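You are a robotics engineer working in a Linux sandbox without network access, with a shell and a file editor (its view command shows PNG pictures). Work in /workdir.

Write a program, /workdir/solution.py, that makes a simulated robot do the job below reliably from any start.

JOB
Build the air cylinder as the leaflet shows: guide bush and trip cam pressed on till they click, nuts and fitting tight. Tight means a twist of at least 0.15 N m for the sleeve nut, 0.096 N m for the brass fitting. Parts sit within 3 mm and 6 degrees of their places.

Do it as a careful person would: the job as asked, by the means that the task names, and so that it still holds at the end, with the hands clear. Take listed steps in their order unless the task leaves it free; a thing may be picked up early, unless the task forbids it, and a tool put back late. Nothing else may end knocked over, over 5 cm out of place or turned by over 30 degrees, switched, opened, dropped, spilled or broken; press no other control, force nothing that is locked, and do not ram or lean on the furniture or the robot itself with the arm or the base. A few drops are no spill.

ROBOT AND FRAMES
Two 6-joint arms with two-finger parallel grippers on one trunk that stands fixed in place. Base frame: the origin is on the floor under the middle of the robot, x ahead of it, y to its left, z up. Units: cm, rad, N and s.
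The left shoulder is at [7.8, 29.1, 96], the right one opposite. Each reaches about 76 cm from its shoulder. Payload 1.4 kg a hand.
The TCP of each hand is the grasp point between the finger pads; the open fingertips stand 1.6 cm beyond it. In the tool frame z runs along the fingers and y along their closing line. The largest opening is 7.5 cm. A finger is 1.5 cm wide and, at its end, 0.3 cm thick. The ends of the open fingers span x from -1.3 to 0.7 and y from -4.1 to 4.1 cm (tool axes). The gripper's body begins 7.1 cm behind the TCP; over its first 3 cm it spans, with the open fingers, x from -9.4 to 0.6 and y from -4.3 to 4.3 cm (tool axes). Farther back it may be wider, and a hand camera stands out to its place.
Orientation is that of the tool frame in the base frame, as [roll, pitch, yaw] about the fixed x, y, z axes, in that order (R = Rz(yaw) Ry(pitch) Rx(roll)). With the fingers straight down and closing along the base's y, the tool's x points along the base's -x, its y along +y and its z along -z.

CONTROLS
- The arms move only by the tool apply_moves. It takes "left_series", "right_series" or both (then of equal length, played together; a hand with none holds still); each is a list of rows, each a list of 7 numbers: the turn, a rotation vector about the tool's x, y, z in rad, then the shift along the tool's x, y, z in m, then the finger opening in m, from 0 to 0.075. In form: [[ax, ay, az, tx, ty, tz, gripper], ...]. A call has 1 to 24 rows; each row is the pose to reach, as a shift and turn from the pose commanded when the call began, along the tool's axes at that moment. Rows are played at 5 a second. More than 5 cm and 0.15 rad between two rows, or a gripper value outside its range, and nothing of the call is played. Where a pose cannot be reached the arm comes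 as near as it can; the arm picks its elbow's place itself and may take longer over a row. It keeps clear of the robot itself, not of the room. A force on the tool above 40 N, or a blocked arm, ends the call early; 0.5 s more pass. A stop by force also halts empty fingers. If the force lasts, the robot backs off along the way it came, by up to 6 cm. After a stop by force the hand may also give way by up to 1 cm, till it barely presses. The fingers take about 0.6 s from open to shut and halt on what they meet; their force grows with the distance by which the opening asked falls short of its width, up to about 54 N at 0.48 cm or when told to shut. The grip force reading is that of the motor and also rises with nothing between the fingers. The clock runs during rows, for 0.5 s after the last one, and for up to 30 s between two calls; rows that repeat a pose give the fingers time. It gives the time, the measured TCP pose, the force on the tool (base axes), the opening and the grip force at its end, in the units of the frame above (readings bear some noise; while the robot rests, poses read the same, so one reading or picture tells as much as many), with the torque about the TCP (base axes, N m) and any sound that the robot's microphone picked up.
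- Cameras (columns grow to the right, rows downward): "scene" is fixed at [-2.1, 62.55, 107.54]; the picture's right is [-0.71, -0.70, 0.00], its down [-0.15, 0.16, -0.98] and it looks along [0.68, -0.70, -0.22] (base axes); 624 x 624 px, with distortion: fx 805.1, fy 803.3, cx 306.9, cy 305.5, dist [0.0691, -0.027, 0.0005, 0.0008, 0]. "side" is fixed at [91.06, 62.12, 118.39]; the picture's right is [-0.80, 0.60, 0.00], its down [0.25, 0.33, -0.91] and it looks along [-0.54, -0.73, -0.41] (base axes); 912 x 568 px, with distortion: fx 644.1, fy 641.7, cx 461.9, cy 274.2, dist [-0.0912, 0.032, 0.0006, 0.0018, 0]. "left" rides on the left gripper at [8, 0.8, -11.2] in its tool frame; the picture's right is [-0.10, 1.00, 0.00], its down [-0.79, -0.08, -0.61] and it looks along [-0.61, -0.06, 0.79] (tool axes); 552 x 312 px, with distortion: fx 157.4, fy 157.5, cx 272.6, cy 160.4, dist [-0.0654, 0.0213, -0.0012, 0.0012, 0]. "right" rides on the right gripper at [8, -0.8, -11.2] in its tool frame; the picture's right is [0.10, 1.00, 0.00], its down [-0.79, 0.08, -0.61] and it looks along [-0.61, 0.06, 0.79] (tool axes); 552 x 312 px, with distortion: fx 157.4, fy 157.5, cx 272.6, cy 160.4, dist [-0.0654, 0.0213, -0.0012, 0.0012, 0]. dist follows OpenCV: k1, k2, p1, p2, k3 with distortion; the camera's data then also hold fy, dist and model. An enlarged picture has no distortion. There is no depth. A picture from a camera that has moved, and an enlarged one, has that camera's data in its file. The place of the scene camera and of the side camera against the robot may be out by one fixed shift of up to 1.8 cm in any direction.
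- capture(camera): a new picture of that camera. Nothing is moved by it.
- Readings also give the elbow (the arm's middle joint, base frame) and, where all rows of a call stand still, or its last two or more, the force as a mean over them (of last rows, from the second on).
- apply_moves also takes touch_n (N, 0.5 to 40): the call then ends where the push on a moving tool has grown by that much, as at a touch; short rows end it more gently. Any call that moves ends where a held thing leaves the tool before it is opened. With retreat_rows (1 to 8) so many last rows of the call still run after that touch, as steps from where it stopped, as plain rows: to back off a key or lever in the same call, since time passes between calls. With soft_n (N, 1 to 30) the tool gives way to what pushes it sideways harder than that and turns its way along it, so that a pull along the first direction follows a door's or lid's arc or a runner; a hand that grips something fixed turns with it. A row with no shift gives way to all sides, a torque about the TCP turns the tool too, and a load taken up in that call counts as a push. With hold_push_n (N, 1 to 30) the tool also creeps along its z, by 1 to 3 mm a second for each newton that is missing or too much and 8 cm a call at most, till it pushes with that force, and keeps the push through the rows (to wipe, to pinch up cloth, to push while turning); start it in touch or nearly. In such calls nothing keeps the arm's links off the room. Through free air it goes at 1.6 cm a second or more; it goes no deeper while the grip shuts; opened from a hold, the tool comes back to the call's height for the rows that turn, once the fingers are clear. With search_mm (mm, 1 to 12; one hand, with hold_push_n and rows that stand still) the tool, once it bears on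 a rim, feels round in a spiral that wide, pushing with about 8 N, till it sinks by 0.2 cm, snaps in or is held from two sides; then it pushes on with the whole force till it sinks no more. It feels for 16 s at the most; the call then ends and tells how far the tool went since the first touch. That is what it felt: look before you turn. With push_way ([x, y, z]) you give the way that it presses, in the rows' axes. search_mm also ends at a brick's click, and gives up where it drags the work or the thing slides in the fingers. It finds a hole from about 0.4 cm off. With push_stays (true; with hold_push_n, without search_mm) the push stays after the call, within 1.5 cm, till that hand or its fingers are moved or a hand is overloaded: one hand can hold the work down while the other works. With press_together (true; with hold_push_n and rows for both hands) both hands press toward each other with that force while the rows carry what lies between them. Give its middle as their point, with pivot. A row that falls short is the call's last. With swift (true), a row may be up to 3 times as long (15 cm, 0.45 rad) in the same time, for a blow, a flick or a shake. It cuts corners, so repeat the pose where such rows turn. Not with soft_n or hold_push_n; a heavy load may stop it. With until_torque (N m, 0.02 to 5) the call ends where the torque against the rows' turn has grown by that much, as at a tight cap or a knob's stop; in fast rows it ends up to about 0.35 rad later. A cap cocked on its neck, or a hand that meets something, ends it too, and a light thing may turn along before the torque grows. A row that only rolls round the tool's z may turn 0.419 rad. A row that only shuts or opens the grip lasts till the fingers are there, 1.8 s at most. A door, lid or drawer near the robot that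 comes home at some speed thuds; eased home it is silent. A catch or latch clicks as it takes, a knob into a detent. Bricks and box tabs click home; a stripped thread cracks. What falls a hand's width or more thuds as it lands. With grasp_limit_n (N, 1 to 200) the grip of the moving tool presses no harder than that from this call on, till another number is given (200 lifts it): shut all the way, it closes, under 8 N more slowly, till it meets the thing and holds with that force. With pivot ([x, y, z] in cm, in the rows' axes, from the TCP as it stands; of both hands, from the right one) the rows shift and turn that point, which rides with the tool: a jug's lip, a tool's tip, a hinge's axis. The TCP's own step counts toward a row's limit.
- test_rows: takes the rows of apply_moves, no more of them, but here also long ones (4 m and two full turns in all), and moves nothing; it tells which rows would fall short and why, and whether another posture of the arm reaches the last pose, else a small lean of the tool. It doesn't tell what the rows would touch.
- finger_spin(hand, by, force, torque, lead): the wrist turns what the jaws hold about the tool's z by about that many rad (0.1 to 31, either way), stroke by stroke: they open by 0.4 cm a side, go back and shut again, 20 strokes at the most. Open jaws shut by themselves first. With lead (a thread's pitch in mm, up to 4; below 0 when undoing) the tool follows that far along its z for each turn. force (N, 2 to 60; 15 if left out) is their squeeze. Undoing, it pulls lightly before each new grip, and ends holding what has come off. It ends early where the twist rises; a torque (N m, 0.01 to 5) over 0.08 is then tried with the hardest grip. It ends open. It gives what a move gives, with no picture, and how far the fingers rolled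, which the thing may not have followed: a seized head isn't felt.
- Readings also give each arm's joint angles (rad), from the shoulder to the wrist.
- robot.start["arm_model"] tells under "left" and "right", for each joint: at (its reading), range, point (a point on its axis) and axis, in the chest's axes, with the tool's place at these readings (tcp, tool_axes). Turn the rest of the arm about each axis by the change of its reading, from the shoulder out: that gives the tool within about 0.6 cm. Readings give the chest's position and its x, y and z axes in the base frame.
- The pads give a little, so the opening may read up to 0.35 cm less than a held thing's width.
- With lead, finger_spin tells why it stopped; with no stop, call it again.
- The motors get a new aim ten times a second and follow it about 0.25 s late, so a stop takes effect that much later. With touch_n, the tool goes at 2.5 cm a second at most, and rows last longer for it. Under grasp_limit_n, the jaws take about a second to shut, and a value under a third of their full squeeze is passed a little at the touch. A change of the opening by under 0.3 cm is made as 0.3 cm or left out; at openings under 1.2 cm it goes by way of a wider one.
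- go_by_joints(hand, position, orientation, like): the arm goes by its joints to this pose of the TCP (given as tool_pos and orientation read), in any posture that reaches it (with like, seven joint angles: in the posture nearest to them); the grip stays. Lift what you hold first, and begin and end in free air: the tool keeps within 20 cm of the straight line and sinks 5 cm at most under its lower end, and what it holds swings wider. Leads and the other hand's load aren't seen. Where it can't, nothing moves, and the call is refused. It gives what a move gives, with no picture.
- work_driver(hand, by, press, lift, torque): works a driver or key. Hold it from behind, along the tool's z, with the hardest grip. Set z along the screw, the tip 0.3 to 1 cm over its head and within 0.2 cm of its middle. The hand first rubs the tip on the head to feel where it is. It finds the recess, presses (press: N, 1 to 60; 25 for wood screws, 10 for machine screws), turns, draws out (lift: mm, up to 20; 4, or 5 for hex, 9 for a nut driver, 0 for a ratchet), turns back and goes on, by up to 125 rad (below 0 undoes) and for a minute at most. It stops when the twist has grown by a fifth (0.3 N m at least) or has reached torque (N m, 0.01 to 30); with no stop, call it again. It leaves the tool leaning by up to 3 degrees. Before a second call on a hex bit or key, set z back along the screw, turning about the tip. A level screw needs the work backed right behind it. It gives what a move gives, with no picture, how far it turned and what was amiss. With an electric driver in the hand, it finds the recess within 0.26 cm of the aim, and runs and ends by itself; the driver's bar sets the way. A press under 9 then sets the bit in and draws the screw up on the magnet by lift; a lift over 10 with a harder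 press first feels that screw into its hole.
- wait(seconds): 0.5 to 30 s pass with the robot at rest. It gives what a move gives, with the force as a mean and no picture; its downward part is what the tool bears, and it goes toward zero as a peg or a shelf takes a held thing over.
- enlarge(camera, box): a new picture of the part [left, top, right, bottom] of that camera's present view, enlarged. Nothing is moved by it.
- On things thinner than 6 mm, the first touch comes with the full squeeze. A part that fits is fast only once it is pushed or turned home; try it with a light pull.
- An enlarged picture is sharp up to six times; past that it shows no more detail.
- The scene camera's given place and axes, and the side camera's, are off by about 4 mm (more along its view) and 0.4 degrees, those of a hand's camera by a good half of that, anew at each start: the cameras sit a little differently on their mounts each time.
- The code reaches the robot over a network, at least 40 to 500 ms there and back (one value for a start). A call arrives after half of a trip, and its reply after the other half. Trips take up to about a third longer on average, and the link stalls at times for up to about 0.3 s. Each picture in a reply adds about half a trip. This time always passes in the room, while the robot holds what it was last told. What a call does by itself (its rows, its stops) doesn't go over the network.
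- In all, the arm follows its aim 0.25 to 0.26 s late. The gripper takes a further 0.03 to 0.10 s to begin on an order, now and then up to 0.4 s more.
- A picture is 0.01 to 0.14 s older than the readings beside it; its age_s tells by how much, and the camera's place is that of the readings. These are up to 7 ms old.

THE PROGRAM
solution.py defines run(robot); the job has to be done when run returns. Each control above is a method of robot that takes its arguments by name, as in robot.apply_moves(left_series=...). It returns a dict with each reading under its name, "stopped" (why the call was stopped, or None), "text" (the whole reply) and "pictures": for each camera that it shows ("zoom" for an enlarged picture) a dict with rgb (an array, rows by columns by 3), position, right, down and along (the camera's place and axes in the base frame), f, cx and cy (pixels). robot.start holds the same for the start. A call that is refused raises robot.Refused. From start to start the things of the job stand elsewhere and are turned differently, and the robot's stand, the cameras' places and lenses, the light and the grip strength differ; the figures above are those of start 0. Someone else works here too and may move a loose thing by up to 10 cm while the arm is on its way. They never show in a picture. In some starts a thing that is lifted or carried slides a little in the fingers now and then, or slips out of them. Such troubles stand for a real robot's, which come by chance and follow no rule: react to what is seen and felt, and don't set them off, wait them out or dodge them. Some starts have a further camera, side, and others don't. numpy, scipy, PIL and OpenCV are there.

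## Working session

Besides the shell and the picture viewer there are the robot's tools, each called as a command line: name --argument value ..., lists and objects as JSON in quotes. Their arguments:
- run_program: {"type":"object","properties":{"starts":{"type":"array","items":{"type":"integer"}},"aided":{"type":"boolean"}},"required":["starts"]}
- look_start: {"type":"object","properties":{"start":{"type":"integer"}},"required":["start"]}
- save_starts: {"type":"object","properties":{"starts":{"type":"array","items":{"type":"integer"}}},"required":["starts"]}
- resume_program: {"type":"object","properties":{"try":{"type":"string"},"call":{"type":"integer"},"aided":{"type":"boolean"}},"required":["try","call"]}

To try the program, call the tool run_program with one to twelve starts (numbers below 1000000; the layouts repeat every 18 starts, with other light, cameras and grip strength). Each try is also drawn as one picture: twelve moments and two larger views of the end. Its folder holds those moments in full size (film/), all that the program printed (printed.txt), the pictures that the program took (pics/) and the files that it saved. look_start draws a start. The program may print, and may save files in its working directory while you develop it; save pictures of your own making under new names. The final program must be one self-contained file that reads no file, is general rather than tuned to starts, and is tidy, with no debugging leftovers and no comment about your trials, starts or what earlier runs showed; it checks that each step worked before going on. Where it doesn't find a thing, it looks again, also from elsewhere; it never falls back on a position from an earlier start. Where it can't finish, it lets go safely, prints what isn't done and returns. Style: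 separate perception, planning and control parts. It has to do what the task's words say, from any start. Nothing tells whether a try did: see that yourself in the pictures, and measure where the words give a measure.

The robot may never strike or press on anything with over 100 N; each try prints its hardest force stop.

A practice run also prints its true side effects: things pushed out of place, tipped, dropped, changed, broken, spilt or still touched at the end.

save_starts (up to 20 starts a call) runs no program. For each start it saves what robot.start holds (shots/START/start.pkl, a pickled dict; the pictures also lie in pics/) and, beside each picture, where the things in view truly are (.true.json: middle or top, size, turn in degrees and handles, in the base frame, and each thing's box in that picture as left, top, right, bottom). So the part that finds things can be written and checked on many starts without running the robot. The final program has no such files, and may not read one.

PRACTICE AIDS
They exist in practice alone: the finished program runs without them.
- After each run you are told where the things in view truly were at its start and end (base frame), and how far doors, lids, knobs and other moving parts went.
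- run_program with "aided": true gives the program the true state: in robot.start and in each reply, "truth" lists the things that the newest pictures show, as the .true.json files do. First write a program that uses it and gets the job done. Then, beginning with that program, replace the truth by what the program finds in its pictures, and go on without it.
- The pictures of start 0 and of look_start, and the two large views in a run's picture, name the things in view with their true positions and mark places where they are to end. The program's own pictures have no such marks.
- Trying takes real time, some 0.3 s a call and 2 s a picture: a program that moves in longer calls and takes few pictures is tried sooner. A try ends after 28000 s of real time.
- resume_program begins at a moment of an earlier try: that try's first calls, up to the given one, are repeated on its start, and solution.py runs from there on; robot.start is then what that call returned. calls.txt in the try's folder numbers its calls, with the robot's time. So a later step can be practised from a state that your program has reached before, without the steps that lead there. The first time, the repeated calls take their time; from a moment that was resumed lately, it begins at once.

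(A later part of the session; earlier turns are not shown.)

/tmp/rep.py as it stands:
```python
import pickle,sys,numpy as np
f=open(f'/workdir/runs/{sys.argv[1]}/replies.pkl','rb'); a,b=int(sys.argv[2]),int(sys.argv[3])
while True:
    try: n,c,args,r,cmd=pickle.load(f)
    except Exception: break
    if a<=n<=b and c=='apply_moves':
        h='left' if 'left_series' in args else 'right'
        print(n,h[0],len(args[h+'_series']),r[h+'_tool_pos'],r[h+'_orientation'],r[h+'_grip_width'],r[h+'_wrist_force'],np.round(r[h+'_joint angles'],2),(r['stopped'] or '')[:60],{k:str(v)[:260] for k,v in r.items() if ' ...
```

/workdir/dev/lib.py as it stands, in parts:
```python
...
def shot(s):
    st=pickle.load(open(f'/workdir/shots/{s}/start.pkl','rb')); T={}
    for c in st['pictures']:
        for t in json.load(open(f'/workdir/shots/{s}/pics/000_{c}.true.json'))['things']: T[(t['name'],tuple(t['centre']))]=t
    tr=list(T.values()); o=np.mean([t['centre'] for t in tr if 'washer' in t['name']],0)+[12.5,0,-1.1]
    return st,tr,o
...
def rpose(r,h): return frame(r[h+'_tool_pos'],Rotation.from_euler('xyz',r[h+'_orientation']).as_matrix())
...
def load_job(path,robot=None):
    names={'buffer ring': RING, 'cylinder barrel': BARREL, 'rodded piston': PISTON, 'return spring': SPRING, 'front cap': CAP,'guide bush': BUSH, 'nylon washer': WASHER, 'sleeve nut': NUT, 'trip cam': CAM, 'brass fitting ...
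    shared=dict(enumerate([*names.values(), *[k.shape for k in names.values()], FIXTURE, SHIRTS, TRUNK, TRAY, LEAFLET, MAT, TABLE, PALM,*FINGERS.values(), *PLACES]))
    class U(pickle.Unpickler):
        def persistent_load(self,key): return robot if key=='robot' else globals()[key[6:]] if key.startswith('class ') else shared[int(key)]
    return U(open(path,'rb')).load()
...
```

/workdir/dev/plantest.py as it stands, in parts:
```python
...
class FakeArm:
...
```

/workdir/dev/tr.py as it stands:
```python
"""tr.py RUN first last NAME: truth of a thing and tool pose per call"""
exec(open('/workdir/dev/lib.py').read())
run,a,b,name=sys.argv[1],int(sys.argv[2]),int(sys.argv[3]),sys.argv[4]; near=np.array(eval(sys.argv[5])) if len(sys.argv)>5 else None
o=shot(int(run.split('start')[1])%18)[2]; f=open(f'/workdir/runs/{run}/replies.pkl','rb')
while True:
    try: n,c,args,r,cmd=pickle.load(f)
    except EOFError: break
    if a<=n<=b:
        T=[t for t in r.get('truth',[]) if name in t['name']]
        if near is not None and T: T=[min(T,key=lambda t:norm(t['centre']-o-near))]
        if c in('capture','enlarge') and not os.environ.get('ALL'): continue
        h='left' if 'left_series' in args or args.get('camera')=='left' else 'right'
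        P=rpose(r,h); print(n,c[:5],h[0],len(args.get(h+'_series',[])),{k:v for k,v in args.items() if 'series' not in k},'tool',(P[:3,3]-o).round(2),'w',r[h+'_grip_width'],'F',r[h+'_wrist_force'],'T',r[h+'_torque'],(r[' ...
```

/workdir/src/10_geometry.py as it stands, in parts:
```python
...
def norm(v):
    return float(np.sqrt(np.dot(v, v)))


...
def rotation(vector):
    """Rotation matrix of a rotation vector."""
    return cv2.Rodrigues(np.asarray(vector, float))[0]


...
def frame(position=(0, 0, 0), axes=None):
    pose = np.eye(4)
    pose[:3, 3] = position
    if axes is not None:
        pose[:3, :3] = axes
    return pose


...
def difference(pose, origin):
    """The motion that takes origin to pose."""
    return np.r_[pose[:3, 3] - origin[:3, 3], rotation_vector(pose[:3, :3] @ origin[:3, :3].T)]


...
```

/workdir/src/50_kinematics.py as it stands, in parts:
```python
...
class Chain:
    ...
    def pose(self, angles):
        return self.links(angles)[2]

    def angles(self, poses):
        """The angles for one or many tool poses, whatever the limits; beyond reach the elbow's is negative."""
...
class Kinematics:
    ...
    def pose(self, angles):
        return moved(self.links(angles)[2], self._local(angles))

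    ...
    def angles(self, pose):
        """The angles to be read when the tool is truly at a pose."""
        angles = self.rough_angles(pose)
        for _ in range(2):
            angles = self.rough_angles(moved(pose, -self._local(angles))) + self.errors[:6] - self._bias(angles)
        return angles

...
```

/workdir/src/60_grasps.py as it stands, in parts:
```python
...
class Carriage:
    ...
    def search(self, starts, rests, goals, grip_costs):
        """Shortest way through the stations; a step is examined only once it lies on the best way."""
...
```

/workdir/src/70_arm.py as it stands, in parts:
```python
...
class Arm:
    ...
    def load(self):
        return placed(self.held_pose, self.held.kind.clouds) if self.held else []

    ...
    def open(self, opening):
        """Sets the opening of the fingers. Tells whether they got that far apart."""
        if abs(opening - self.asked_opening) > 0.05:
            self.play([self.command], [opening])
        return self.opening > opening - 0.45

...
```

```bash
cd /workdir; export OMP_NUM_THREADS=1 OPENBLAS_NUM_THREADS=1; python3 /tmp/rep.py 024_start45 736 750 | cut -c1-220; python3 dev/tr.py 024_start45 742 749 bush | cut -c1-220;  python3 /tmp/rep.py 024_start45 863 892 | cut -c1-330; cat src/62_turning.py; grep "#74[2-9] \|#8[678][0-9] " runs/024_start45/log.txt | grep "turn " | cut -c1-200
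```

```text
736 l 1 [51.35, -4.98, 91.07] [-3.093, 0.803, 2.63] 2.12 [0.9, 0.7, 0.1] [0.67 0.67 0.   1.36 0.3  1.64 0.11]  {}
737 l 8 [51.1, -4.19, 90.86] [-2.967, 0.826, 1.709] 2.12 [7.1, -5.6, -7.0] [ 0.49  1.06  0.    0.63  1.05  0.81 -0.86]  {}
738 l 1 [51.77, -4.71, 92.1] [-3.007, 0.871, 1.667] 3.12 [2.1, -0.4, -0.6] [ 0.48  1.06  0.    0.6   1.04  0.79 -0.86]  {}
739 l 20 [51.38, -5.18, 91.67] [3.096, 0.799, -2.918] 3.12 [-2.5, 2.2, -0.5] [0.8  1.04 0.   0.62 1.03 2.26 0.88]  {}
740 l 4 [51.39, -5.17, 91.12] [3.089, 0.796, -2.922] 3.12 [2.2, -2.1, 0.3] [0.8  1.04 0.   0.64 1.02 2.26 0.88]  {}
741 l 4 [51.4, -5.2, 91.43] [3.093, 0.798, -2.92] 3.12 [2.2, -3.5, -0.1] [0.8  1.04 0.   0.62 1.03 2.26 0.88]  {}
742 l 1 [51.47, -5.17, 91.3] [3.096, 0.805, -2.918] 2.12 [-2.9, 4.7, -0.5] [0.8  1.03 0.   0.66 1.   2.26 0.88]  {}
743 l 14 [50.98, -4.18, 90.27] [-2.955, 0.822, 1.714] 2.12 [-0.4, -2.4, -12.3] [ 0.49  1.06  0.    0.65  1.04  0.81 -0.86]  {}
744 l 14 [50.85, -4.51, 90.37] [3.004, 0.752, -3.037] 3.85 [5.2, 4.6, -7.4] [0.79 1.04 0.   0.65 1.04 2.23 0.81]  {}
745 l 3 [50.85, -4.51, 90.38] [3.004, 0.752, -3.037] 3.83 [3.7, 5.1, -6.5] [0.79 1.04 0.   0.65 1.04 2.23 0.81]  {}
746 l 1 [50.86, -4.5, 90.4] [3.002, 0.754, -3.037] 3.83 [3.5, 5.2, -6.9] [0.79 1.04 0.   0.65 1.04 2.24 0.81]  {}
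747 l 7 [51.33, -5.05, 90.85] [-3.1, 0.798, 2.632] 3.12 [-3.6, 1.3, -0.6] [0.67 0.68 0.   1.36 0.3  1.64 0.11]  {}
748 l 1 [51.34, -5.08, 90.97] [-3.101, 0.8, 2.632] 3.62 [-0.5, 0.5, 0.0] [0.67 0.68 0.   1.36 0.31 1.65 0.11]  {}
749 l 3 [51.35, -5.15, 93.57] [-3.102, 0.799, 2.63] 3.62 [2.0, -1.5, 0.4] [0.67 0.66 0.   1.28 0.4  1.65 0.11]  {}
750 l 21 [29.71, 34.8, 130.91] [-3.138, 1.248, -2.939] 3.62 [0.7, 0.3, 1.3] [-0.2  -0.41  0.    1.12  1.19  1.57  0.  ]  {}
742 apply l 1 {'grasp_limit_n': 20} tool [ 2.37 -1.17 16.5 ] w 2.12 F [-2.9, 4.7, -0.5] T [-0.07, -0.12, 0.01]   [([0.1, 0.0, 14.4], -138.0, 0)]
743 apply l 14 {'until_torque': 0.12} tool [ 1.88 -0.18 15.47] w 2.12 F [-0.4, -2.4, -12.3] T [0.02, 0.1, 0.09]   [([0.1, 0.0, 14.4], -138.0, 0)]
744 apply l 14 {'grasp_limit_n': 200, 'swift': True} tool [ 1.75 -0.51 15.57] w 3.85 F [5.2, 4.6, -7.4] T [-0.29, 0.1, -1.25]  pop [([-0.3, -0.2, 14.5], -139.0, 2)]
745 apply l 3 {} tool [ 1.75 -0.51 15.58] w 3.83 F [3.7, 5.1, -6.5] T [-0.22, 0.13, -1.2]   [([-0.3, -0.2, 14.5], -139.0, 2)]
746 apply l 1 {} tool [ 1.76 -0.5  15.6 ] w 3.83 F [3.5, 5.2, -6.9] T [-0.16, 0.16, -1.14]   [([-0.3, -0.2, 14.5], -140.0, 3)]
747 apply l 7 {} tool [ 2.23 -1.05 16.05] w 3.12 F [-3.6, 1.3, -0.6] T [0.0, -0.02, 0.01]  snap [([0.0, -0.1, 14.4], -143.0, 0)]
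748 apply l 1 {} tool [ 2.24 -1.08 16.17] w 3.62 F [-0.5, 0.5, 0.0] T [-0.03, -0.01, -0.02]   [([0.0, -0.1, 14.4], -143.0, 0)]
749 apply l 3 {} tool [ 2.25 -1.15 18.77] w 3.62 F [2.0, -1.5, 0.4] T [-0.03, 0.02, 0.05]   [([0.0, -0.1, 14.4], -143.0, 0)]
863 l 6 [47.14, -0.97, 89.83] [-3.103, 1.33, 2.623] 3.58 [0.4, -0.7, -0.1] [ 0.68  0.46  0.    2.26 -0.9   1.69  0.04]  {}
864 l 1 [47.15, -0.97, 89.85] [-3.103, 1.33, 2.623] 3.08 [-0.1, -0.6, -0.6] [ 0.68  0.46  0.    2.26 -0.9   1.69  0.04]  {}
865 l 1 [47.11, -0.99, 89.84] [-3.102, 1.33, 2.625] 2.1 [1.7, -0.3, -0.3] [ 0.68  0.46  0.    2.26 -0.9   1.69  0.04]  {}
866 l 11 [47.8, 0.03, 90.52] [-2.656, 1.37, 1.717] 2.12 [-5.2, -5.3, -8.4] [ 0.31  1.15  0.    0.73  1.44  0.18 -1.66]  {}
867 l 1 [48.11, 0.06, 92.05] [-2.569, 1.408, 1.82] 3.12 [2.0, 1.4, -0.8] [ 0.3   1.14  0.    0.72  1.45  0.14 -1.65]  {}
868 l 22 [48.73, -0.19, 92.4] [-3.003, 1.448, 1.412] 3.15 [3.6, 0.0, 1.4] [ 0.3   1.01  0.    0.95  1.12  0.12 -1.49]  {'left hand out of reach, approached as far as the arm can': "row 1 (row 1: the arm can't take that pose from this posture; short by 0.3 cm and 0.035 rad)"}
869 l 22 [45.14, -1.97, 91.1] [2.824, 1.285, 3.136] 3.12 [-1.1, 1.7, -0.4] [0.97 0.63 0.   1.68 0.05 2.76 0.67]  {}
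870 l 6 [44.78, -2.24, 90.39] [2.702, 1.289, -2.967] 3.12 [-1.7, 3.5, 0.7] [1.   1.13 0.   0.74 1.48 2.88 1.66]  {}
871 l 5 [46.35, -1.81, 90.08] [2.7, 1.278, -2.967] 3.12 [1.0, -3.0, -0.2] [0.96 1.1  0.   0.78 1.34 2.88 1.53]  {}
872 l 4 [46.69, -1.6, 90.4] [2.705, 1.276, -2.962] 3.12 [0.7, -3.4, -0.1] [0.95 1.09 0.   0.8  1.31 2.88 1.5 ]  {}
873 l 4 [46.89, -1.49, 90.65] [2.707, 1.274, -2.962] 3.12 [0.9, -1.4, 0.4] [0.95 1.08 0.   0.8  1.3  2.87 1.48]  {}
874 l 4 [46.96, -1.37, 90.85] [2.735, 1.276, -2.942] 3.12 [1.3, -1.6, 0.0] [0.95 1.03 0.   0.88 1.22 2.87 1.44]  {}
875 l 1 [46.8, -1.08, 90.83] [2.672, 1.271, -2.998] 2.15 [-1.8, 2.4, -0.4] [0.95 1.04 0.   0.86 1.26 2.88 1.46]  {}
876 l 19 [48.05, 0.08, 90.66] [-2.601, 1.36, 1.779] 2.15 [-6.3, -6.5, -10.7] [ 0.31  1.16  0.    0.71  1.44  0.18 -1.62]  {}
877 l 16 [48.37, 0.0, 92.46] [-2.545, 1.41, 1.873] 3.15 [-1.4, 0.0, 0.0] [ 0.3   1.03  0.    0.91  1.18  0.13 -1.46]  {'left hand out of reach, approached as far as the arm can': "row 2 (row 2: the arm can't take that pose from this posture; short by 0.9 cm and 0.175 rad)"}
878 l 3 [48.39, 0.04, 92.31] [-2.499, 1.408, 1.918] 2.05 [-2.6, -0.9, 0.2] [ 0.3   1.04  0.    0.9   1.19  0.13 -1.46]  {}
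879 l 1 [47.97, -0.04, 91.69] [-2.351, 1.391, 2.039] 2.05 [5.8, 0.3, 0.8] [ 0.31  1.15  0.    0.71  1.45  0.13 -1.62]  {}
880 l 16 [48.81, -0.31, 92.45] [-2.89, 1.456, 1.525] 3.08 [-1.8, -1.1, 2.5] [ 0.3   1.02  0.    0.93  1.12  0.11 -1.48]  {'left hand out of reach, approached as far as the arm can': "row 2 (row 2: the arm can't take that pose from this posture; short by 1.1 cm and 0.192 rad)"}
881 l 3 [48.26, -0.18, 92.05] [-2.546, 1.426, 1.866] 2.05 [-3.5, 0.1, 0.9] [ 0.31  1.03  0.    0.93  1.16  0.12 -1.47]  {}
882 l 1 [48.29, -0.23, 92.13] [-2.555, 1.431, 1.853] 2.05 [-1.5, -0.6, -0.9] [ 0.31  1.05  0.    0.9   1.21  0.12 -1.5 ] stopped in row 1 (left hand): the torque grew by the amount  {}
883 l 16 [46.55, -0.69, 89.95] [2.686, 1.285, -3.002] 2.08 [-3.7, 5.8, -0.4] [0.95 0.98 0.   1.02 1.09 2.88 1.4 ]  {}
884 l 21 [47.89, 0.32, 89.76] [-2.71, 1.344, 1.66] 2.08 [-6.1, -6.2, -12.8] [ 0.31  1.16  0.    0.72  1.44  0.21 -1.66]  {}
885 l 17 [48.01, 0.03, 91.56] [-2.52, 1.407, 1.894] 3.08 [3.5, 0.1, -0.7] [ 0.3   1.03  0.    0.95  1.16  0.13 -1.47]  {'left hand out of reach, approached as far as the arm can': "row 2 (row 2: the arm can't take that pose from this posture; short by 1.0 cm and 0.157 rad)"}
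886 l 3 [48.27, -0.01, 91.77] [-2.611, 1.412, 1.805] 2.05 [1.5, -0.8, 0.0] [ 0.3   1.03  0.    0.94  1.16  0.14 -1.47]  {}
887 l 1 [47.92, 0.09, 91.28] [-2.54, 1.374, 1.847] 2.08 [6.4, -3.2, -3.3] [ 0.31  1.14  0.    0.73  1.43  0.16 -1.62]  {}
888 l 16 [46.98, -1.66, 89.99] [2.939, 1.302, -2.758] 0.0 [-2.2, 4.3, -0.2] [0.95 0.98 0.   1.02 1.04 2.88 1.41]  {}
889 l 1 [48.14, -3.53, 90.7] [-2.724, 1.29, -2.147] 3.0 [4.5, -7.4, -0.7] [0.95 0.99 0.   0.99 0.96 2.88 1.48]  {}
890 l 10 [45.76, -2.81, 89.48] [-2.922, 1.309, 2.705] 3.02 [-5.6, -5.5, -0.5] [ 0.69  0.46  0.    2.25 -0.89  1.6   0.07]  {}
891 l 1 [45.55, -2.94, 89.49] [-2.902, 1.307, 2.705] 3.55 [-4.8, -6.3, -1.4] [ 0.69  0.46  0.    2.26 -0.89  1.58  0.06]  {}
892 l 4 [45.46, -3.01, 92.35] [-2.904, 1.3, 2.693] 3.62 [0.1, 0.6, -1.1] [ 0.69  0.37  0.    2.22 -0.76  1.56  0.06]  {}


# =============================================================================================
# Planning: pressing and screwing
# =============================================================================================

def fingertip_hold(kind, pose, height, arms, bodies):
    """The most upright hold on an upright part, with the fingertips' lowest corners at a height by its axis; or None."""
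    leans, point = np.radians(np.arange(-40, 66, 5)), Z_AXIS * (height - pose[2, 3])
    _, back, front, _, _ = FINGER_SECTIONS[0]
    corners = [(np.interp(lean, (-0.05, 0.05), (back, front)), 0, FINGERTIP) for lean in leans]
    grips = np.array([frame(point, tool_axes(0, lean)) @ inverse(frame(corner)) for lean, corner in zip(leans, corners)])
    holds = cheapest_holds([Station(kind, frame(pose[:3, 3]), arms, Obstacles(bodies), grips)], 4 * np.abs(leans))[1]
    return holds and holds[0]


def pressing_hold(place, arms, bodies):
    """A hold whose fingertips stand just over a part that rests in its place, or None."""
    return fingertip_hold(place.kind, place.rest, place.rest[2, 3] + place.kind.height / 2 + 0.3, arms, bodies)


def pinching_hold(spring, arms, bodies):
    """A hold on the end of the spring that stands out of the barrel, whose rim the fingertips will graze; or None."""
    return fingertip_hold(SPRING, shifted(spring.pose, Z_AXIS * 0.2), BARREL_TOP + 0.22, arms, bodies)


def longest_run(flags):
    """The indices of the longest run of true flags round a circle."""
    order = (np.arange(len(flags)) + np.argmin(flags)) % len(flags)
    return max((list(run) for flag, run in itertools.groupby(order, key=flags.__getitem__) if flag), key=len, default=[])


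class Stroke:
    """A way to screw a part on: the hold to come and go by, the opening between the grips, and the
    angles about the part's axis, from the hold, at which the tool starts and ends."""

    PLAY, GAP = 0.45, 0.2

    def __init__(self, hold, start, end):
        self.hold, self.start, self.end = hold, start, end
        self.opening = hold.width + 2 * self.PLAY


def best_stroke(place, height, arms, bodies):
    """The longest stroke with a firm grip on a part that stands up to a height above its place, or None."""
    kind, room, (grips, grip_costs) = place.kind, Obstacles(bodies), grips_of(place.kind)
    grips, grip_costs = grips[grip_costs < 0.45], grip_costs[grip_costs < 0.45]
    seat = Station(kind, place.pose, arms, room, grips, least_rise=height - 0.5)
    entry = Station(kind, shifted(place.pose, Z_AXIS * height), arms, room, grips[:1])
    opening, step, reached = kind.width + 2 * Stroke.PLAY, kind.spins[1], np.isfinite(seat.guesses)
    weights = np.array([1 / (1 + grip_costs + 0.5 * dislike(arm, seat.tools).max(1)) for arm in arms])

    def widened(hold, angle, way):
        for _ in range(3):
            tool = turned(hold.tool, rotation(Z_AXIS * (angle + way * step / 4)), place.pose[:3, 3])
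            if all(is_free(hold.arm, shifted(tool, -Z_AXIS * sink), opening, room, Stroke.GAP) for sink in (0, height)):
                angle += way * step / 4
        return angle

    best, best_worth, hopes = None, 0.0, reached.sum(2) * weights
    for choice in zip(*np.unravel_index(np.argsort(-hopes, axis=None), hopes.shape)):
        if hopes[choice] <= best_worth * 1.05:
            break
        arm, tools = arms[choice[0]], seat.tools[choice[1]]
        run = longest_run([flag and is_free(arm, tool, opening, room, Stroke.GAP)
                           for flag, tool in zip(reached[choice], tools)])
        if len(run) > 1 and len(run) * weights[choice] > best_worth:
            for index in np.argsort(np.abs(np.arange(len(run)) - len(run) / 2)):
                hold = entry.examine(arm, shifted(tools[run[index]], Z_AXIS * height), 0)
                if hold:
                    best, best_worth = (hold, (len(run) - 1 - index) * step, -index * step), len(run) * weights[choice]
                    break
    return best and Stroke(best[0], widened(best[0], best[1], 1), widened(best[0], best[2], -1))
3305 1208 #743 turn 1.82 total 2.8 height 0.56 limit 0.12 False off [-0.599  0.614 -1.821] F [-0.4, -2.4, -12.3] T [0.02, 0.1, 0.09] | true [ 2.2 -2.2 15.6] yaw -11.0 tilt 0 
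4534 1554 #866 turn 1.40 total 1.4 height 0.56 limit 0.12 False off [-0.353  0.255 -1.661] F [-5.2, -5.3, -8.4] T [-0.11, -0.05, 0.02] | true [-2.1  2.2 15.7] yaw 58.0 tilt 0 
4589 1581 #876 turn 2.50 total 3.9 height 0.52 limit 0.12 False off [-0.077  0.299 -1.472] F [-6.3, -6.5, -10.7] T [0.01, 0.01, 0.04] | true [-1.8  2.2 15.8] yaw -75.0 tilt 2 
4601 1586 #879 turn 0.03 total 3.9 height 0.52 limit 0.12 False off [-0.238  0.161 -0.471] F [5.8, 0.3, 0.8] T [0.14, 0.26, -0.01] | true [-2.2  2.2 15.6] yaw -77.0 tilt 0 
4615 1590 #882 turn 0.01 total 3.9 height 0.52 limit 0.18 True off [ 0.135 -0.132  0.12 ] F [-1.5, -0.6, -0.9] T [0.07, 0.01, -0.02] | true [-2.2  2.2 15.6] yaw -77.0 tilt 0 
4648 1601 #884 turn 2.50 total 6.4 height 0.48 limit 0.24 False off [-0.224  0.561 -2.336] F [-6.1, -6.2, -12.8] T [-0.05, 0.06, 0.05] | true [-2.   2.2 15.7] yaw -139.0 tilt 1 
4659 1605 #887 turn 0.03 total 6.5 height 0.48 limit 0.12 False off [-0.218  0.298 -0.8  ] F [6.4, -3.2, -3.3] T [0.07, 0.35, 0.01] | true [-2.2  2.2 15.6] yaw -140.0 tilt 0 
```

```bash
cd /workdir; export OMP_NUM_THREADS=1 OPENBLAS_NUM_THREADS=1; cat > /tmp/offs.py <<'E'
import re,glob,numpy as np
for d in sorted(glob.glob('/workdir/runs/02[34]_*')):
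    out=[];cur=None
    for l in open(d+'/log.txt'):
        if 'STROKE' in l:
            m=re.search(r'STROKE \[(\w) t(\d+).*\] (\S+) (\S+)',l); cur=[m[1]+m[2]+'/%.1f'%(float(m[3])-float(m[4])),[]]; out.append(cur)
        elif ' turn ' in l and cur:
            m=re.search(r'off \[(.*?)\] F \[(.*?)\]',l); cur[1].append((np.linalg.norm(np.array(m[1].split(),float)),np.linalg.norm(eval(m[2]))))
    print(d[-11:],' '.join('%s:%.1f/%d'%(a,*np.max(b,0)) for a,b in out if b))
E
python3 /tmp/offs.py; sed -n 68,160p src/50_kinematics.py; grep "hand left" runs/024_start45/log.txt | awk 'NR%2==0' | cut -c1-130 | sed 's/  */ /g' | head -40
```

```text
/023_start0 
/023_start1 r40/2.9:0.2/5 l40/2.6:0.2/6 l40/2.6:0.2/4 r29/3.5:0.1/4 r29/3.5:0.1/5 r40/2.9:0.3/7 l40/2.7:0.2/4 l40/2.6:0.2/4 r29/3.5:0.1/4 r40/2.9:0.3/2 l40/2.7:0.1/5 l40/2.6:0.1/2 r19/1.1:0.3/5
023_start11 
023_start12 
023_start13 
/023_start2 
/023_start4 l40/2.4:0.2/6 r40/2.4:0.3/4 r40/2.4:0.9/9 l40/2.4:0.2/7 r40/2.6:0.6/6 r40/2.6:0.2/4 l40/2.4:0.2/6 r40/2.4:1.1/7 l20/2.5:0.2/6 r40/2.6:0.7/2 l40/2.4:0.1/4 r40/2.4:1.0/3 l20/2.5:0.2/5 r59/1.3:0.6/24 r29/0.7:0.5/6
/023_start7 r40/2.9:0.2/4 l40/1.6:0.2/6 r29/3.2:0.2/6 r0/2.8:0.1/7 r0/2.8:0.1/2 r40/2.9:0.2/3 l40/1.6:0.2/4 r20/3.6:0.2/3 r0/2.8:0.1/3 r40/2.9:0.1/5 l40/1.6:0.1/5 r20/3.6:0.1/3 r19/1.1:0.3/4
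024_start36 l90/1.1:0.5/4 l50/0.9:0.4/6 l90/2.2:0.3/4 r80/2.2:0.3/6 r80/2.2:0.4/4 r50/0.8:0.3/6 l50/0.9:0.2/6 l90/2.1:0.3/4 r80/2.2:0.3/4 r50/0.8:0.3/4 l50/0.9:0.2/2 l90/2.1:0.2/3 r59/1.1:0.4/9
024_start38 
024_start39 l40/2.8:0.2/5 l40/2.5:0.2/5 r20/3.7:0.2/6
024_start42 r40/1.3:0.2/6 l50/1.2:0.3/6 l80/2.4:0.2/9 r50/2.1:0.3/3 r40/2.2:0.3/4 r40/1.3:0.2/3 l50/1.2:0.2/6 l80/2.4:0.2/3 r40/2.2:0.3/3 r40/1.3:0.2/2 l50/1.2:0.3/4 l80/2.4:0.2/3
024_start45 r29/1.8:0.3/6 l50/1.8:2.0/12 r40/1.5:0.7/6 l80/2.5:2.4/15 l40/2.0:0.9/6 r20/2.6:0.2/7 r20/2.6:0.2/6 r29/1.8:0.6/6 r40/1.5:0.6/5 l40/2.0:0.5/4 r20/2.6:0.1/4 r29/1.8:0.5/4 r40/1.5:0.2/2 l40/2.0:0.3/3 r59/1.4:0.3/18
024_start47 r40/1.4:0.3/6 l50/1.1:1.2/7 l50/1.9:1.7/10 r50/2.1:0.3/6 r50/2.1:0.3/3 r40/1.4:0.3/4 l50/1.1:0.7/5 l50/1.9:1.5/6 r50/2.1:0.2/4 r40/1.4:0.3/4 l50/1.1:0.2/3 l50/1.9:0.3/4 r59/1.1:0.3/5
024_start48 l40/1.9:1.6/11 l40/1.3:1.0/6 l40/2.2:0.2/6 r40/2.2:0.2/6 r40/2.2:0.3/4 l40/1.9:1.0/6 l40/1.3:0.4/6 l40/2.3:1.2/8 r40/2.2:0.3/3 l40/1.9:0.5/4 l40/1.3:0.2/4 l40/2.3:0.1/4 r59/1.2:0.3/10
024_start49 r50/1.2:0.2/7 r40/1.2:0.4/6 r40/2.3:0.3/5 r50/2.0:0.5/9 r50/2.0:0.2/4 r50/1.2:0.4/4 r40/1.2:0.2/4 r40/2.3:0.3/6 r50/2.0:0.3/1 r50/1.2:0.5/5 r40/1.2:0.1/3 r40/2.3:0.5/3 r59/1.0:0.6/19
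024_start50 
024_start51 
024_start62 r29/2.3:0.3/3
024_start70 r50/1.4:0.4/6 r40/1.6:0.3/5 l40/2.1:0.2/6 r40/2.2:0.2/5 r40/2.2:0.4/4 l40/1.6:0.3/4 r40/1.6:0.2/6 l40/2.1:0.1/5 r40/2.2:0.2/4 l40/1.6:0.2/3 r40/1.6:0.2/2 l40/2.1:0.2/3 r59/1.2:0.4/22
class Kinematics:
    """Where an arm's tool truly is in the kit frame, learnt from what the hand's camera sees.

    Each joint has four errors: an offset, a sag under the hand's weight, a play that this weight takes
    up, and a fault of scale. Then come a shift and turn of the arm's base, and of the tool. What the last
    sighting leaves unexplained is kept as a local correction that fades with the distance from that posture.
    """

    SPREADS = np.r_[0.02, 0.02, 0.02, 0.07, 0.05, 0.04, 0, 2e-4, 2e-4, 1e-3, 1e-3, 1e-3, 0, 0, 0, 0.005, 0.005, 0.005,
                    [0.01] * 6, 2.5, 2.5, 1.5, 0.006, 0.012, 0.012, 0.1, 0.1, 0.1, 0.003, 0.003, 0.003]
    SLACK = np.diag(np.r_[[0.05] * 3, [0.002] * 3] ** 2)
    HAND_CENTRE, USUAL_ANGLES, FADE = (-3.5, 0, -12), (0, 0.5, 1.3, 1.0, 0, 0), 0.6

    def __init__(self, chain, kit_origin):
        self.chain, self.kit_origin = chain, kit_origin
        self.errors, self.covariance = np.zeros_like(self.SPREADS), np.diag(self.SPREADS ** 2)
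        self.sightings = []
        self.local_angles, self.local_error = np.zeros(6), np.zeros(6)
        self._apply_errors()

    def _apply_errors(self):
        base = self.chain.base
        self.base = moved(frame(base - self.kit_origin), self.errors[24:30]) @ frame(-base)
        self.tool = moved(np.eye(4), self.errors[30:])

    def _factors(self, angles):
        """What the joints' errors are multiplied by in a posture."""
        points, axes, pose = self.chain.links(angles)
        arms = transform(pose, self.HAND_CENTRE) - points
        levers = axes[:, 1] * arms[:, 0] - axes[:, 0] * arms[:, 1]
        return np.concatenate([np.ones(6), levers, np.tanh(levers), angles - self.USUAL_ANGLES])

    def _bias(self, angles):
        return (self.errors[:24] * self._factors(angles)).reshape(4, 6).sum(0)

    def _local(self, angles):
        return self.local_error * np.exp(-np.sum((angles - self.local_angles) ** 2) / self.FADE ** 2)

    def links(self, angles):
        """As Chain.links, for read angles, in the kit frame."""
        points, axes, pose = self.chain.links(angles + self._bias(angles))
        return transform(self.base, points), axes @ self.base[:3, :3].T, self.base @ pose @ self.tool

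    def pose(self, angles):
        return moved(self.links(angles)[2], self._local(angles))

    def rough_angles(self, poses):
        return self.chain.angles(inverse(self.base) @ poses @ inverse(self.tool)) - self.errors[:6]

    def angles(self, pose):
        """The angles to be read when the tool is truly at a pose."""
        angles = self.rough_angles(pose)
        for _ in range(2):
            angles = self.rough_angles(moved(pose, -self._local(angles))) + self.errors[:6] - self._bias(angles)
        return angles

    def leeway(self, angles):
        return np.minimum(self.chain.leeway(angles), self.chain.leeway(angles + self.errors[:6]) + 0.02)

    def _jacobian(self, angles):
        points, axes, pose = self.links(angles)
        joints = np.c_[np.cross(axes, pose[:3, 3] - points), axes].T
        base = np.eye(6)
        base[:3, 3:] = -cross_matrix(pose[:3, 3] - points[0])
        return pose, np.c_[np.tile(joints, 4) * self._factors(angles), base, np.kron(np.eye(2), pose[:3, :3])]

    def uncertainty(self, angles):
        jacobian = self._jacobian(angles)[1]
        return jacobian @ self.covariance @ jacobian.T + self.SLACK

    def learn(self, angles, pose, covariance):
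        """Takes in that the tool was seen at a pose while the joints read these angles."""
        others = [seen for seen in self.sightings if np.abs(seen[0] - angles).max() > 0.08]
        self.sightings = others[-50:] + [(angles, pose, np.linalg.inv(covariance + self.SLACK))]
        for _ in range(3 if len(self.sightings) < 4 else 1):
            information, pull = np.eye(len(self.errors)), -self.errors / np.maximum(self.SPREADS, 1e-9)
            for seen_angles, seen_pose, weight in self.sightings:
                expected, jacobian = self._jacobian(seen_angles)
                jacobian, miss = jacobian * self.SPREADS, difference(seen_pose, expected)
                weight = weight / max(1.0, np.sqrt(miss @ weight @ miss / 50)) if len(self.sightings) > 5 else weight
                information += jacobian.T @ weight @ jacobian
                pull += jacobian.T @ weight @ miss
            self.errors = self.errors + self.SPREADS * np.linalg.solve(information, pull)
            self.covariance = np.linalg.inv(information) * np.outer(self.SPREADS, self.SPREADS)
            self._apply_errors()
        self.local_angles, self.local_error = angles, difference(pose, self.links(angles)[2])


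def tool_axes(azimuth, tilt):
    """Tool orientation with a level closing line, whose fingers lean by tilt from straight down toward azimuth."""
    return rotation(Z_AXIS * azimuth) @ rotation(Y_AXIS * (np.pi - tilt))
 34 18 #19 hand left doubt 1.48 share 0.66 found 1157 [ 0.062 -0.029 -0.132 -0.004 0.001 -0.002]
 819 225 #141 hand left doubt 0.70 share 0.53 found 158 [-0.159 0.136 0.024 0.001 0.004 0.001]
 851 246 #158 hand left doubt 0.22 share 0.58 found 548 [ 0.021 -0.038 0.01 0. -0. -0. ]
 874 257 #172 hand left doubt 0.18 share 0.58 found 494 [ 0.034 0.017 -0.001 -0. -0.001 0.001]
 902 267 #184 hand left doubt 0.23 share 0.59 found 360 [ 0.019 0.032 -0.025 0. -0.002 0.001]
1206 372 #248 hand left doubt 0.26 share 0.61 found 583 [ 0.048 -0.059 0.026 0.002 -0.001 0. ]
1247 393 #266 hand left doubt 0.17 share 0.58 found 918 [ 0.013 0.008 -0.003 -0.001 0.001 -0.001]
1274 401 #277 hand left doubt 0.21 share 0.60 found 547 [ 0.049 0.087 0.008 0.001 -0.001 0.002]
1309 421 #295 hand left doubt 0.17 share 0.58 found 920 [-0.007 -0.008 0.028 -0. -0. -0.001]
1331 431 #307 hand left doubt 0.21 share 0.61 found 753 [ 0.006 -0.041 -0.021 0. -0. 0.001]
1639 604 #421 hand left doubt 0.21 share 0.58 found 905 [ 0.041 0.1 -0.004 -0.001 -0.001 0.002]
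1697 633 #437 hand left doubt 0.27 share 0.51 found 595 [-0.062 -0.132 -0.019 -0.001 -0.001 -0.001]
1723 646 #451 hand left doubt 0.17 share 0.53 found 639 [ 0.017 0.021 -0.013 -0. -0.001 -0. ]
3102 1098 #688 hand left doubt 0.67 share 0.75 found 176 [ 0.005 -0.157 -0.009 -0.004 0. -0.004]
3154 1132 #704 hand left doubt 0.22 share 0.55 found 367 [-0.021 0.012 0.005 0.001 0.001 -0.001]
3205 1155 #718 hand left doubt 0.17 share 0.54 found 448 [-0.004 0.014 0.005 -0.001 0.001 0.001]
3247 1176 #731 hand left doubt 0.18 share 0.57 found 450 [ 0.016 0.068 0.026 -0. 0. 0.003]
4411 1490 #826 hand left doubt 0.22 share 0.50 found 220 [-0.063 0.094 0.106 -0.001 -0.004 0. ]
4476 1519 #847 hand left doubt 0.17 share 0.43 found 253 [ 0.032 0.005 0.013 -0.002 0.001 -0.001]
4510 1538 #860 hand left doubt 0.18 share 0.52 found 375 [-0.096 0.089 0.006 0.001 0.003 0.006]
5057 1774 #942 hand left doubt 0.17 share 0.50 found 559 [ 0.071 0.059 -0.049 0.001 -0. 0.002]
6400 2291 #1152 hand left doubt 0.17 share 0.49 found 522 [ 0.007 0.069 -0.068 0. 0.001 0.001]
6627 2466 #1242 hand left doubt 0.17 share 0.50 found 532 [-0.068 -0.08 -0.016 0.001 0. -0.001]
```

```bash
cd /workdir; export OMP_NUM_THREADS=1 OPENBLAS_NUM_THREADS=1; cat > /tmp/k1.py <<'E'
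exec(open('/workdir/dev/lib.py').read())
run,state,a,b=sys.argv[1],sys.argv[2],int(sys.argv[3]),int(sys.argv[4])
job=load_job(glob.glob(f'/workdir/runs/{run}/state_{state}_*.pkl')[0])[0]
f=open(f'/workdir/runs/{run}/replies.pkl','rb')
arms={x.side:x for x in job.rig.arms}
for x in arms.values(): print(x.side,x.kinematics.errors.reshape(6,6).round(4))
while True:
    try: n,c,args,r,cmd=pickle.load(f)
    except Exception: break
    if a<=n<=b and c=='apply_moves':
        h='left' if 'left_series' in args else 'right'; A=arms[h]; K=A.kinematics
        C=cmd[h] if isinstance(cmd,dict) else cmd[h=='right']
        row=np.array(args[h+'_series'][-1]); C2=C@frame(row[3:6]*100,rotation(row[:3]))
        P=rpose(r,h); q=A.chain.angles(P); qc=A.chain.angles(C2)
        print(n,'w',r[h+'_grip_width'],'read-cmd',difference(P,C2)[:3].round(2),'model(read)',K.pose(q)[:3,3].round(2),'model(cmd)',K.pose(qc)[:3,3].round(2),'q',q.round(2),'dq',(q-qc).round(3),r[h+'_wrist_force'])
E
python3 /tmp/k1.py 024_start45 13 733 749; grep "#73[3-9] \|#74[0-5] " runs/024_start45/log.txt | cut -c1-170; grep -n "def trace_call" -A25 dev/note.py
```

```text
left [[-0.007  0.008 -0.001 -0.07  -0.04   0.005]
 [ 0.     0.     0.     0.     0.    -0.   ]
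 [ 0.     0.     0.     0.003  0.004 -0.001]
 [-0.001  0.003 -0.004 -0.006 -0.002  0.002]
 [-0.814 -0.304  0.21  -0.001 -0.014 -0.002]
 [ 0.074 -0.047 -0.041  0.    -0.003  0.   ]]
right [[-0.001  0.034  0.001  0.072 -0.009 -0.005]
 [ 0.    -0.    -0.     0.001  0.001 -0.   ]
 [ 0.     0.     0.     0.004  0.004 -0.001]
 [-0.002 -0.002 -0.006 -0.002  0.001  0.001]
 [ 2.527 -0.271  0.13   0.001 -0.027 -0.   ]
 [ 0.122 -0.01   0.029 -0.001  0.     0.   ]]
734 w 3.58 read-cmd [-0.01  0.05  0.17] model(read) [ 1.54 -1.77 17.47] model(cmd) [ 1.56 -1.82 17.29] q [-0.67  0.67  1.37  0.3  -0.07 -0.11] dq [ 0.002 -0.005  0.004 -0.001  0.005  0.001] [0.3, 1.3, 0.5]
735 w 3.08 read-cmd [-0.03  0.08  0.12] model(read) [ 1.52 -1.74 17.42] model(cmd) [ 1.56 -1.82 17.29] q [-0.67  0.67  1.37  0.3  -0.07 -0.11] dq [ 0.002 -0.006  0.006 -0.002  0.005  0.001] [0.2, 0.5, 0.6]
736 w 2.12 read-cmd [-0.    0.05  0.04] model(read) [ 1.55 -1.77 17.34] model(cmd) [ 1.56 -1.82 17.29] q [-0.67  0.67  1.37  0.3  -0.06 -0.11] dq [ 0.003 -0.004  0.005 -0.004  0.009  0.001] [0.9, 0.7, 0.1]
737 w 2.12 read-cmd [-0.58  0.51 -1.22] model(read) [ 1.66 -0.92 16.1 ] model(cmd) [ 2.22 -1.44 17.36] q [-0.49  1.05  0.64  1.04  0.76  0.86] dq [-0.004  0.007  0.014  0.024 -0.03  -0.008] [7.1, -5.6, -7.0]
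738 w 3.12 read-cmd [ 0.09 -0.01  0.02] model(read) [ 2.31 -1.45 17.37] model(cmd) [ 2.22 -1.44 17.36] q [-0.48  1.06  0.59  1.04  0.79  0.87] dq [-0.     0.016 -0.034  0.022 -0.004 -0.   ] [2.1, -0.4, -0.6]
739 w 3.12 read-cmd [-0.03 -0.01  0.25] model(read) [ 1.45 -2.41 17.59] model(cmd) [ 1.48 -2.4  17.35] q [-0.8   1.04  0.63  1.03 -0.69 -0.88] dq [ 0.     0.006 -0.024  0.02   0.003 -0.003] [-2.5, 2.2, -0.5]
740 w 3.12 read-cmd [-0.    0.04 -0.08] model(read) [ 1.47 -2.4  17.03] model(cmd) [ 1.46 -2.44 17.12] q [-0.8   1.04  0.64  1.02 -0.69 -0.88] dq [ 0.002  0.013 -0.025  0.02   0.003 -0.003] [2.2, -2.1, 0.3]
741 w 3.12 read-cmd [0.01 0.02 0.03] model(read) [ 1.48 -2.43 17.35] model(cmd) [ 1.46 -2.45 17.33] q [-0.8   1.04  0.63  1.03 -0.69 -0.88] dq [ 0.001  0.008 -0.019  0.015  0.003 -0.002] [2.2, -3.5, -0.1]
742 w 2.12 read-cmd [ 0.08  0.05 -0.1 ] model(read) [ 1.54 -2.39 17.23] model(cmd) [ 1.46 -2.45 17.33] q [-0.8   1.03  0.66  1.   -0.69 -0.88] dq [ 0.001 -0.004  0.013 -0.012 -0.001  0.001] [-2.9, 4.7, -0.5]
743 w 2.12 read-cmd [-0.68  0.57 -1.77] model(read) [ 1.55 -0.9  15.5 ] model(cmd) [ 2.2  -1.48 17.32] q [-0.49  1.06  0.65  1.04  0.76  0.86] dq [-0.004  0.011  0.026  0.019 -0.027 -0.003] [-0.4, -2.4, -12.3]
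744 w 3.85 read-cmd [-0.54  0.71 -1.  ] model(read) [ 0.97 -1.74 16.23] model(cmd) [ 1.46 -2.45 17.3 ] q [-0.79  1.04  0.65  1.04 -0.66 -0.81] dq [0.007 0.01  0.003 0.026 0.029 0.067] [5.2, 4.6, -7.4]
745 w 3.83 read-cmd [-0.54  0.71 -0.99] model(read) [ 0.97 -1.74 16.24] model(cmd) [ 1.46 -2.45 17.3 ] q [-0.79  1.04  0.65  1.04 -0.66 -0.81] dq [0.007 0.01  0.003 0.027 0.029 0.067] [3.7, 5.1, -6.5]
746 w 3.83 read-cmd [-0.53  0.72 -0.97] model(read) [ 0.98 -1.73 16.26] model(cmd) [ 1.46 -2.45 17.3 ] q [-0.79  1.04  0.65  1.04 -0.66 -0.81] dq [0.006 0.011 0.    0.028 0.026 0.067] [3.5, 5.2, -6.9]
747 w 3.12 read-cmd [-0.03  0.05 -0.19] model(read) [ 1.53 -1.84 17.11] model(cmd) [ 1.57 -1.89 17.31] q [-0.67  0.68  1.36  0.3  -0.07 -0.11] dq [-0.     0.001  0.004 -0.002 -0.002 -0.002] [-3.6, 1.3, -0.6]
748 w 3.62 read-cmd [-0.02  0.02 -0.07] model(read) [ 1.54 -1.87 17.23] model(cmd) [ 1.57 -1.89 17.31] q [-0.67  0.68  1.36  0.31 -0.08 -0.11] dq [-0.001  0.     0.002 -0.001 -0.003 -0.003] [-0.5, 0.5, 0.0]
749 w 3.62 read-cmd [ 0.02  0.03 -0.16] model(read) [ 1.54 -1.96 19.83] model(cmd) [ 1.51 -1.99 19.99] q [-0.67  0.66  1.28  0.4  -0.08 -0.11] dq [ 0.     0.001  0.004 -0.005 -0.     0.001] [2.0, -1.5, 0.4]
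3252 1176 #733 lying sleeve nut merit 0.75 [-0.004  0.011 -0.011 -0.001  0.002 -0.001] | at [ 2.22 -2.2  15.68] tilt 0.8 | true [ 2.2 -2.2 15.7] tilt 0
3255 1184 #734 settle left [ 0.014 -0.051 -0.106]
3259 1188 #736 grip width 2.12 of 2.20 force 15.3
3268 1191 #737 turn 1.02 total 1.0 height 0.59 limit 0.12 False off [-0.475  0.604 -1.241] F [7.1, -5.6, -7.0] T [0.11, 0.24, -0.04] | true [ 2.2 -2.2 15.7] yaw 94.0 tilt
3279 1197 #739 settle left [-0.02  -0.046 -0.246]
3281 1199 #740 settle left [ 0.    -0.011  0.312]
3283 1201 #741 settle left [-0.013  0.01  -0.002]
3289 1204 #742 grip width 2.12 of 2.20 force 15.7
3305 1208 #743 turn 1.82 total 2.8 height 0.56 limit 0.12 False off [-0.599  0.614 -1.821] F [-0.4, -2.4, -12.3] T [0.02, 0.1, 0.09] | true [ 2.2 -2.2 15.6] yaw -11.0 til
3345 1216 #744    reply: None {'heard': 'pop'}
3354 1218 #745 grip width 3.83 of 2.20 force 53.0
20:def trace_call(rig, control, arguments, reply):
21-    _N[0] += 1
22-    _N[2] = reply.get("time_s", _N[2])
23-    if reply.get("truth"):
24-        _TRUTH["now"] = reply["truth"]
25-    if "origin" not in _TRUTH and rig.robot.start.get("truth"):
26-        _TRUTH["origin"] = np.mean([t['centre'] for t in rig.robot.start["truth"] if 'washer' in t['name']], 0) + [12.5, 0, -1.1]
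27-    pickle.dump((_N[0], control, arguments, {k: v for k, v in reply.items() if k not in ("pictures", "text")},
28-                 {arm.side: arm.command for arm in rig.arms}), _REPLIES)
29-    _REPLIES.flush()
30-    if control in ("capture", "enlarge"):
31-        return
32-    known = ("stopped", "text", "time_s", "pictures", "truth", "chest")
33-    extra = {k: v for k, v in reply.items() if not k.startswith(("left_", "right_") + known) and 'joints allow' not in k and k != 'stops so far'}
34-    side = "left" if "left_series" in arguments or arguments.get("hand") == "left" else "right"
35-    rows = arguments.get(side + "_series", [])
36-    print(_N[0], _N[2], control, side, len(rows), np.array(rows[-1:]).ravel() * [1, 1, 1, 100, 100, 100, 100] if rows else "",
37-          {k: v for k, v in arguments.items() if "series" not in k}, "pos", reply.get(side + "_tool_pos"), "F", reply.get(side + "_wrist_force"),
38-          "T", reply.get(side + "_torque"), "w", reply.get(side + "_grip_width"), reply.get(side + "_gripper_force"), reply["stopped"], extra, file=_CALLS, flush=True)
39-    if reply["stopped"] or extra:
40-        note("   reply:", reply["stopped"], extra)
41-
42-
43-def trace_truth(kind, pose, arm=None):
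44-    if "origin" not in _TRUTH or "now" not in _TRUTH:
45-        return ""
```

```bash
cd /workdir; export OMP_NUM_THREADS=1 OPENBLAS_NUM_THREADS=1; cat > /tmp/k2.py <<'E'
exec(open('/workdir/dev/lib.py').read())
exec(open('/workdir/dev/plantest.py').read().split("def job")[0])
st,tr,o=shot(3); arms={h:FakeArm(st,h,np.zeros(3)) for h in('left','right')}
D=[]
for d in sorted(glob.glob('/workdir/runs/02[34]_*')):
    f=open(d+'/replies.pkl','rb')
    while True:
        try: n,c,args,r,cmd=pickle.load(f)
        except Exception: break
        if c!='apply_moves' or not('until_torque' in args or 'swift' in args) or r['stopped']: continue
        h='left' if 'left_series' in args else 'right'; A=arms[h]
        Cs=np.array([cmd[h]]+[cmd[h]@frame(np.array(row[3:6])*100,rotation(np.array(row[:3]))) for row in args[h+'_series']])
        Q=A.chain.angles(Cs); s=np.abs(np.diff(Q,axis=0)).max(0)
        e=norm(difference(rpose(r,h),Cs[-1])[:3])
        D.append(('swift' in args,*s,Q[:,2].min(),np.abs(Q[:,4]).max(),e,norm(r[h+'_wrist_force']),len(Cs)-1,r[h+'_gripper_force']))
D=np.array(D); print(arms['left'].chain.crank)
for sw in(0,1):
    E=D[D[:,0]==sw]; print('swift',sw,len(E))
    for name,x,edges in(('elbow step',E[:,3],[0,.03,.06,.09,.12,.16,.2,.3,.4,1]),('pitch step',E[:,4],[0,.06,.09,.12,.16,.2,.3,.4,1]),('min elbow',E[:,7],[0,.6,.7,.8,1,1.2,3]),('yaw',E[:,8],[0,.6,.8,1,1.2,1.6])):
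        print(' ',name,' | '.join('<%.2f n%d e %.2f/%.2f'%(b,m.sum(),np.median(E[m,9]),E[m,9].max()) for a,b in zip(edges,edges[1:]) for m in [(x>=a)&(x<b)] if m.any()))
E
python3 /tmp/k2.py; grep -n "def line_of_poses" -A12 src/10_geometry.py; grep -n "def height_over_floor" -B22 -A8 src/*.py | cut -d- -f3- 
```

```text
0.23992373701049763
swift 0 1093
  elbow step <0.06 n36 e 0.14/0.28 | <0.09 n43 e 0.13/0.40 | <0.12 n68 e 0.15/0.38 | <0.16 n76 e 0.17/0.44 | <0.20 n289 e 0.23/1.32 | <0.30 n402 e 0.24/1.98 | <0.40 n128 e 0.50/1.66 | <1.00 n51 e 0.21/2.42
  pitch step <0.06 n16 e 0.16/0.28 | <0.09 n61 e 0.14/0.40 | <0.12 n106 e 0.21/0.51 | <0.16 n163 e 0.27/1.17 | <0.20 n254 e 0.18/1.36 | <0.30 n314 e 0.28/1.98 | <0.40 n111 e 0.30/0.93 | <1.00 n67 e 0.22/2.42
  min elbow <0.60 n48 e 0.30/1.62 | <0.70 n513 e 0.24/2.29 | <0.80 n179 e 0.24/2.42 | <1.00 n141 e 0.21/0.93 | <1.20 n110 e 0.17/0.51 | <3.00 n102 e 0.14/0.44
  yaw <0.60 n430 e 0.18/1.32 | <0.80 n389 e 0.23/1.98 | <1.00 n106 e 0.38/1.72 | <1.20 n82 e 0.40/0.93 | <1.60 n86 e 0.24/2.42
swift 1 1183
  elbow step <0.03 n18 e 0.12/0.26 | <0.06 n8 e 0.10/0.20 | <0.09 n42 e 0.12/0.32 | <0.12 n32 e 0.16/0.60 | <0.16 n47 e 0.15/0.44 | <0.20 n64 e 0.18/0.55 | <0.30 n310 e 0.16/0.57 | <0.40 n414 e 0.19/1.28 | <1.00 n248 e 0.22/2.56
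  pitch step <0.06 n41 e 0.12/0.28 | <0.09 n11 e 0.13/0.28 | <0.12 n24 e 0.14/0.60 | <0.16 n78 e 0.17/0.44 | <0.20 n97 e 0.19/0.55 | <0.30 n335 e 0.16/0.57 | <0.40 n355 e 0.17/1.34 | <1.00 n206 e 0.24/0.69
  min elbow <0.60 n48 e 0.16/0.69 | <0.70 n517 e 0.19/2.13 | <0.80 n205 e 0.18/2.56 | <1.00 n176 e 0.17/1.07 | <1.20 n124 e 0.17/0.60 | <3.00 n113 e 0.12/0.39
  yaw <0.60 n476 e 0.16/0.60 | <0.80 n413 e 0.16/1.34 | <1.00 n94 e 0.17/0.69 | <1.20 n112 e 0.29/0.54 | <1.60 n88 e 0.18/2.56
86:def line_of_poses(start, goal, step, turn_step):
87-    """Poses from start (left out) to goal, at most step and turn_step apart."""
88-    motion = difference(goal, start)
89-    count = max(1, int(np.ceil(max(norm(motion[:3]) / step, norm(motion[3:]) / turn_step))))
90-    return [moved(start, motion * i / count) for i in range(1, count + 1)]
91-
92-
93-def circle_points(radius, count):
94-    angles = (np.arange(count) + 0.5) * 2 * np.pi / count
95-    return radius * np.stack([np.cos(angles), np.sin(angles), np.zeros(count)], 1)
96-
97-
98-def grid(xs, ys, zs=(0,)):
            shown[shown] = ~hidden_by([*view.blockers, *bodies], self.points[likely[shown]], view.eye)
        agreement[likely] = ((matches[:, likely] & clear).sum(0) / (clear.sum(0) + 0.6)) ** 2
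        for match, (view, _, _) in zip(matches, self.groups):
            which = np.flatnonzero(match & (agreement > 0.25))
            behind = view.eye + (self.points[which] - view.eye) * view.eye[2] / (view.eye[2] - self.points[which, 2:])
            witnesses[which] += not kind.grey or (
                ~hidden_by([*view.blockers, *bodies], behind, view.eye, -0.3) & (TABLE.distance(behind - Z_AXIS) < 0))
        return agreement.reshape(self.shape), agreement * (witnesses >= 2)

    def look_up(self, values, points):
        cells = ((points - self.low) / self.STEP + 0.5).astype(np.int32)
        inside = ((cells >= 0) & (cells < self.shape)).all(-1)
        return np.where(inside, values.take(cells @ np.array(values.strides, np.int32) // values.itemsize, mode="clip"), 0)


def floor_under(points):
    """Height of the table, the mat or the base plate under points."""
    x, y = points[..., 0], points[..., 1]
    on_mat = (x > MAT_X[0]) & (x < MAT_X[1]) & (np.abs(y) < MAT_Y[1])
    return np.where((np.abs(x) < PLATE[0]) & (np.abs(y) < PLATE[1]), PLATE[2], np.where(on_mat, 0, TABLE_Z))


src/37_finding.py:85:def height_over_floor(kind, pose):
    points = placed(pose, kind.clouds)[0][0][:3].T
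    return float((points[:, 2] - floor_under(points)).min())


class PartFinder:
    """Finds loose parts: by their colour where they may be, and by their edges how they lie.

    It looks for them on the table, or else perched anywhere on the cylinder.
```

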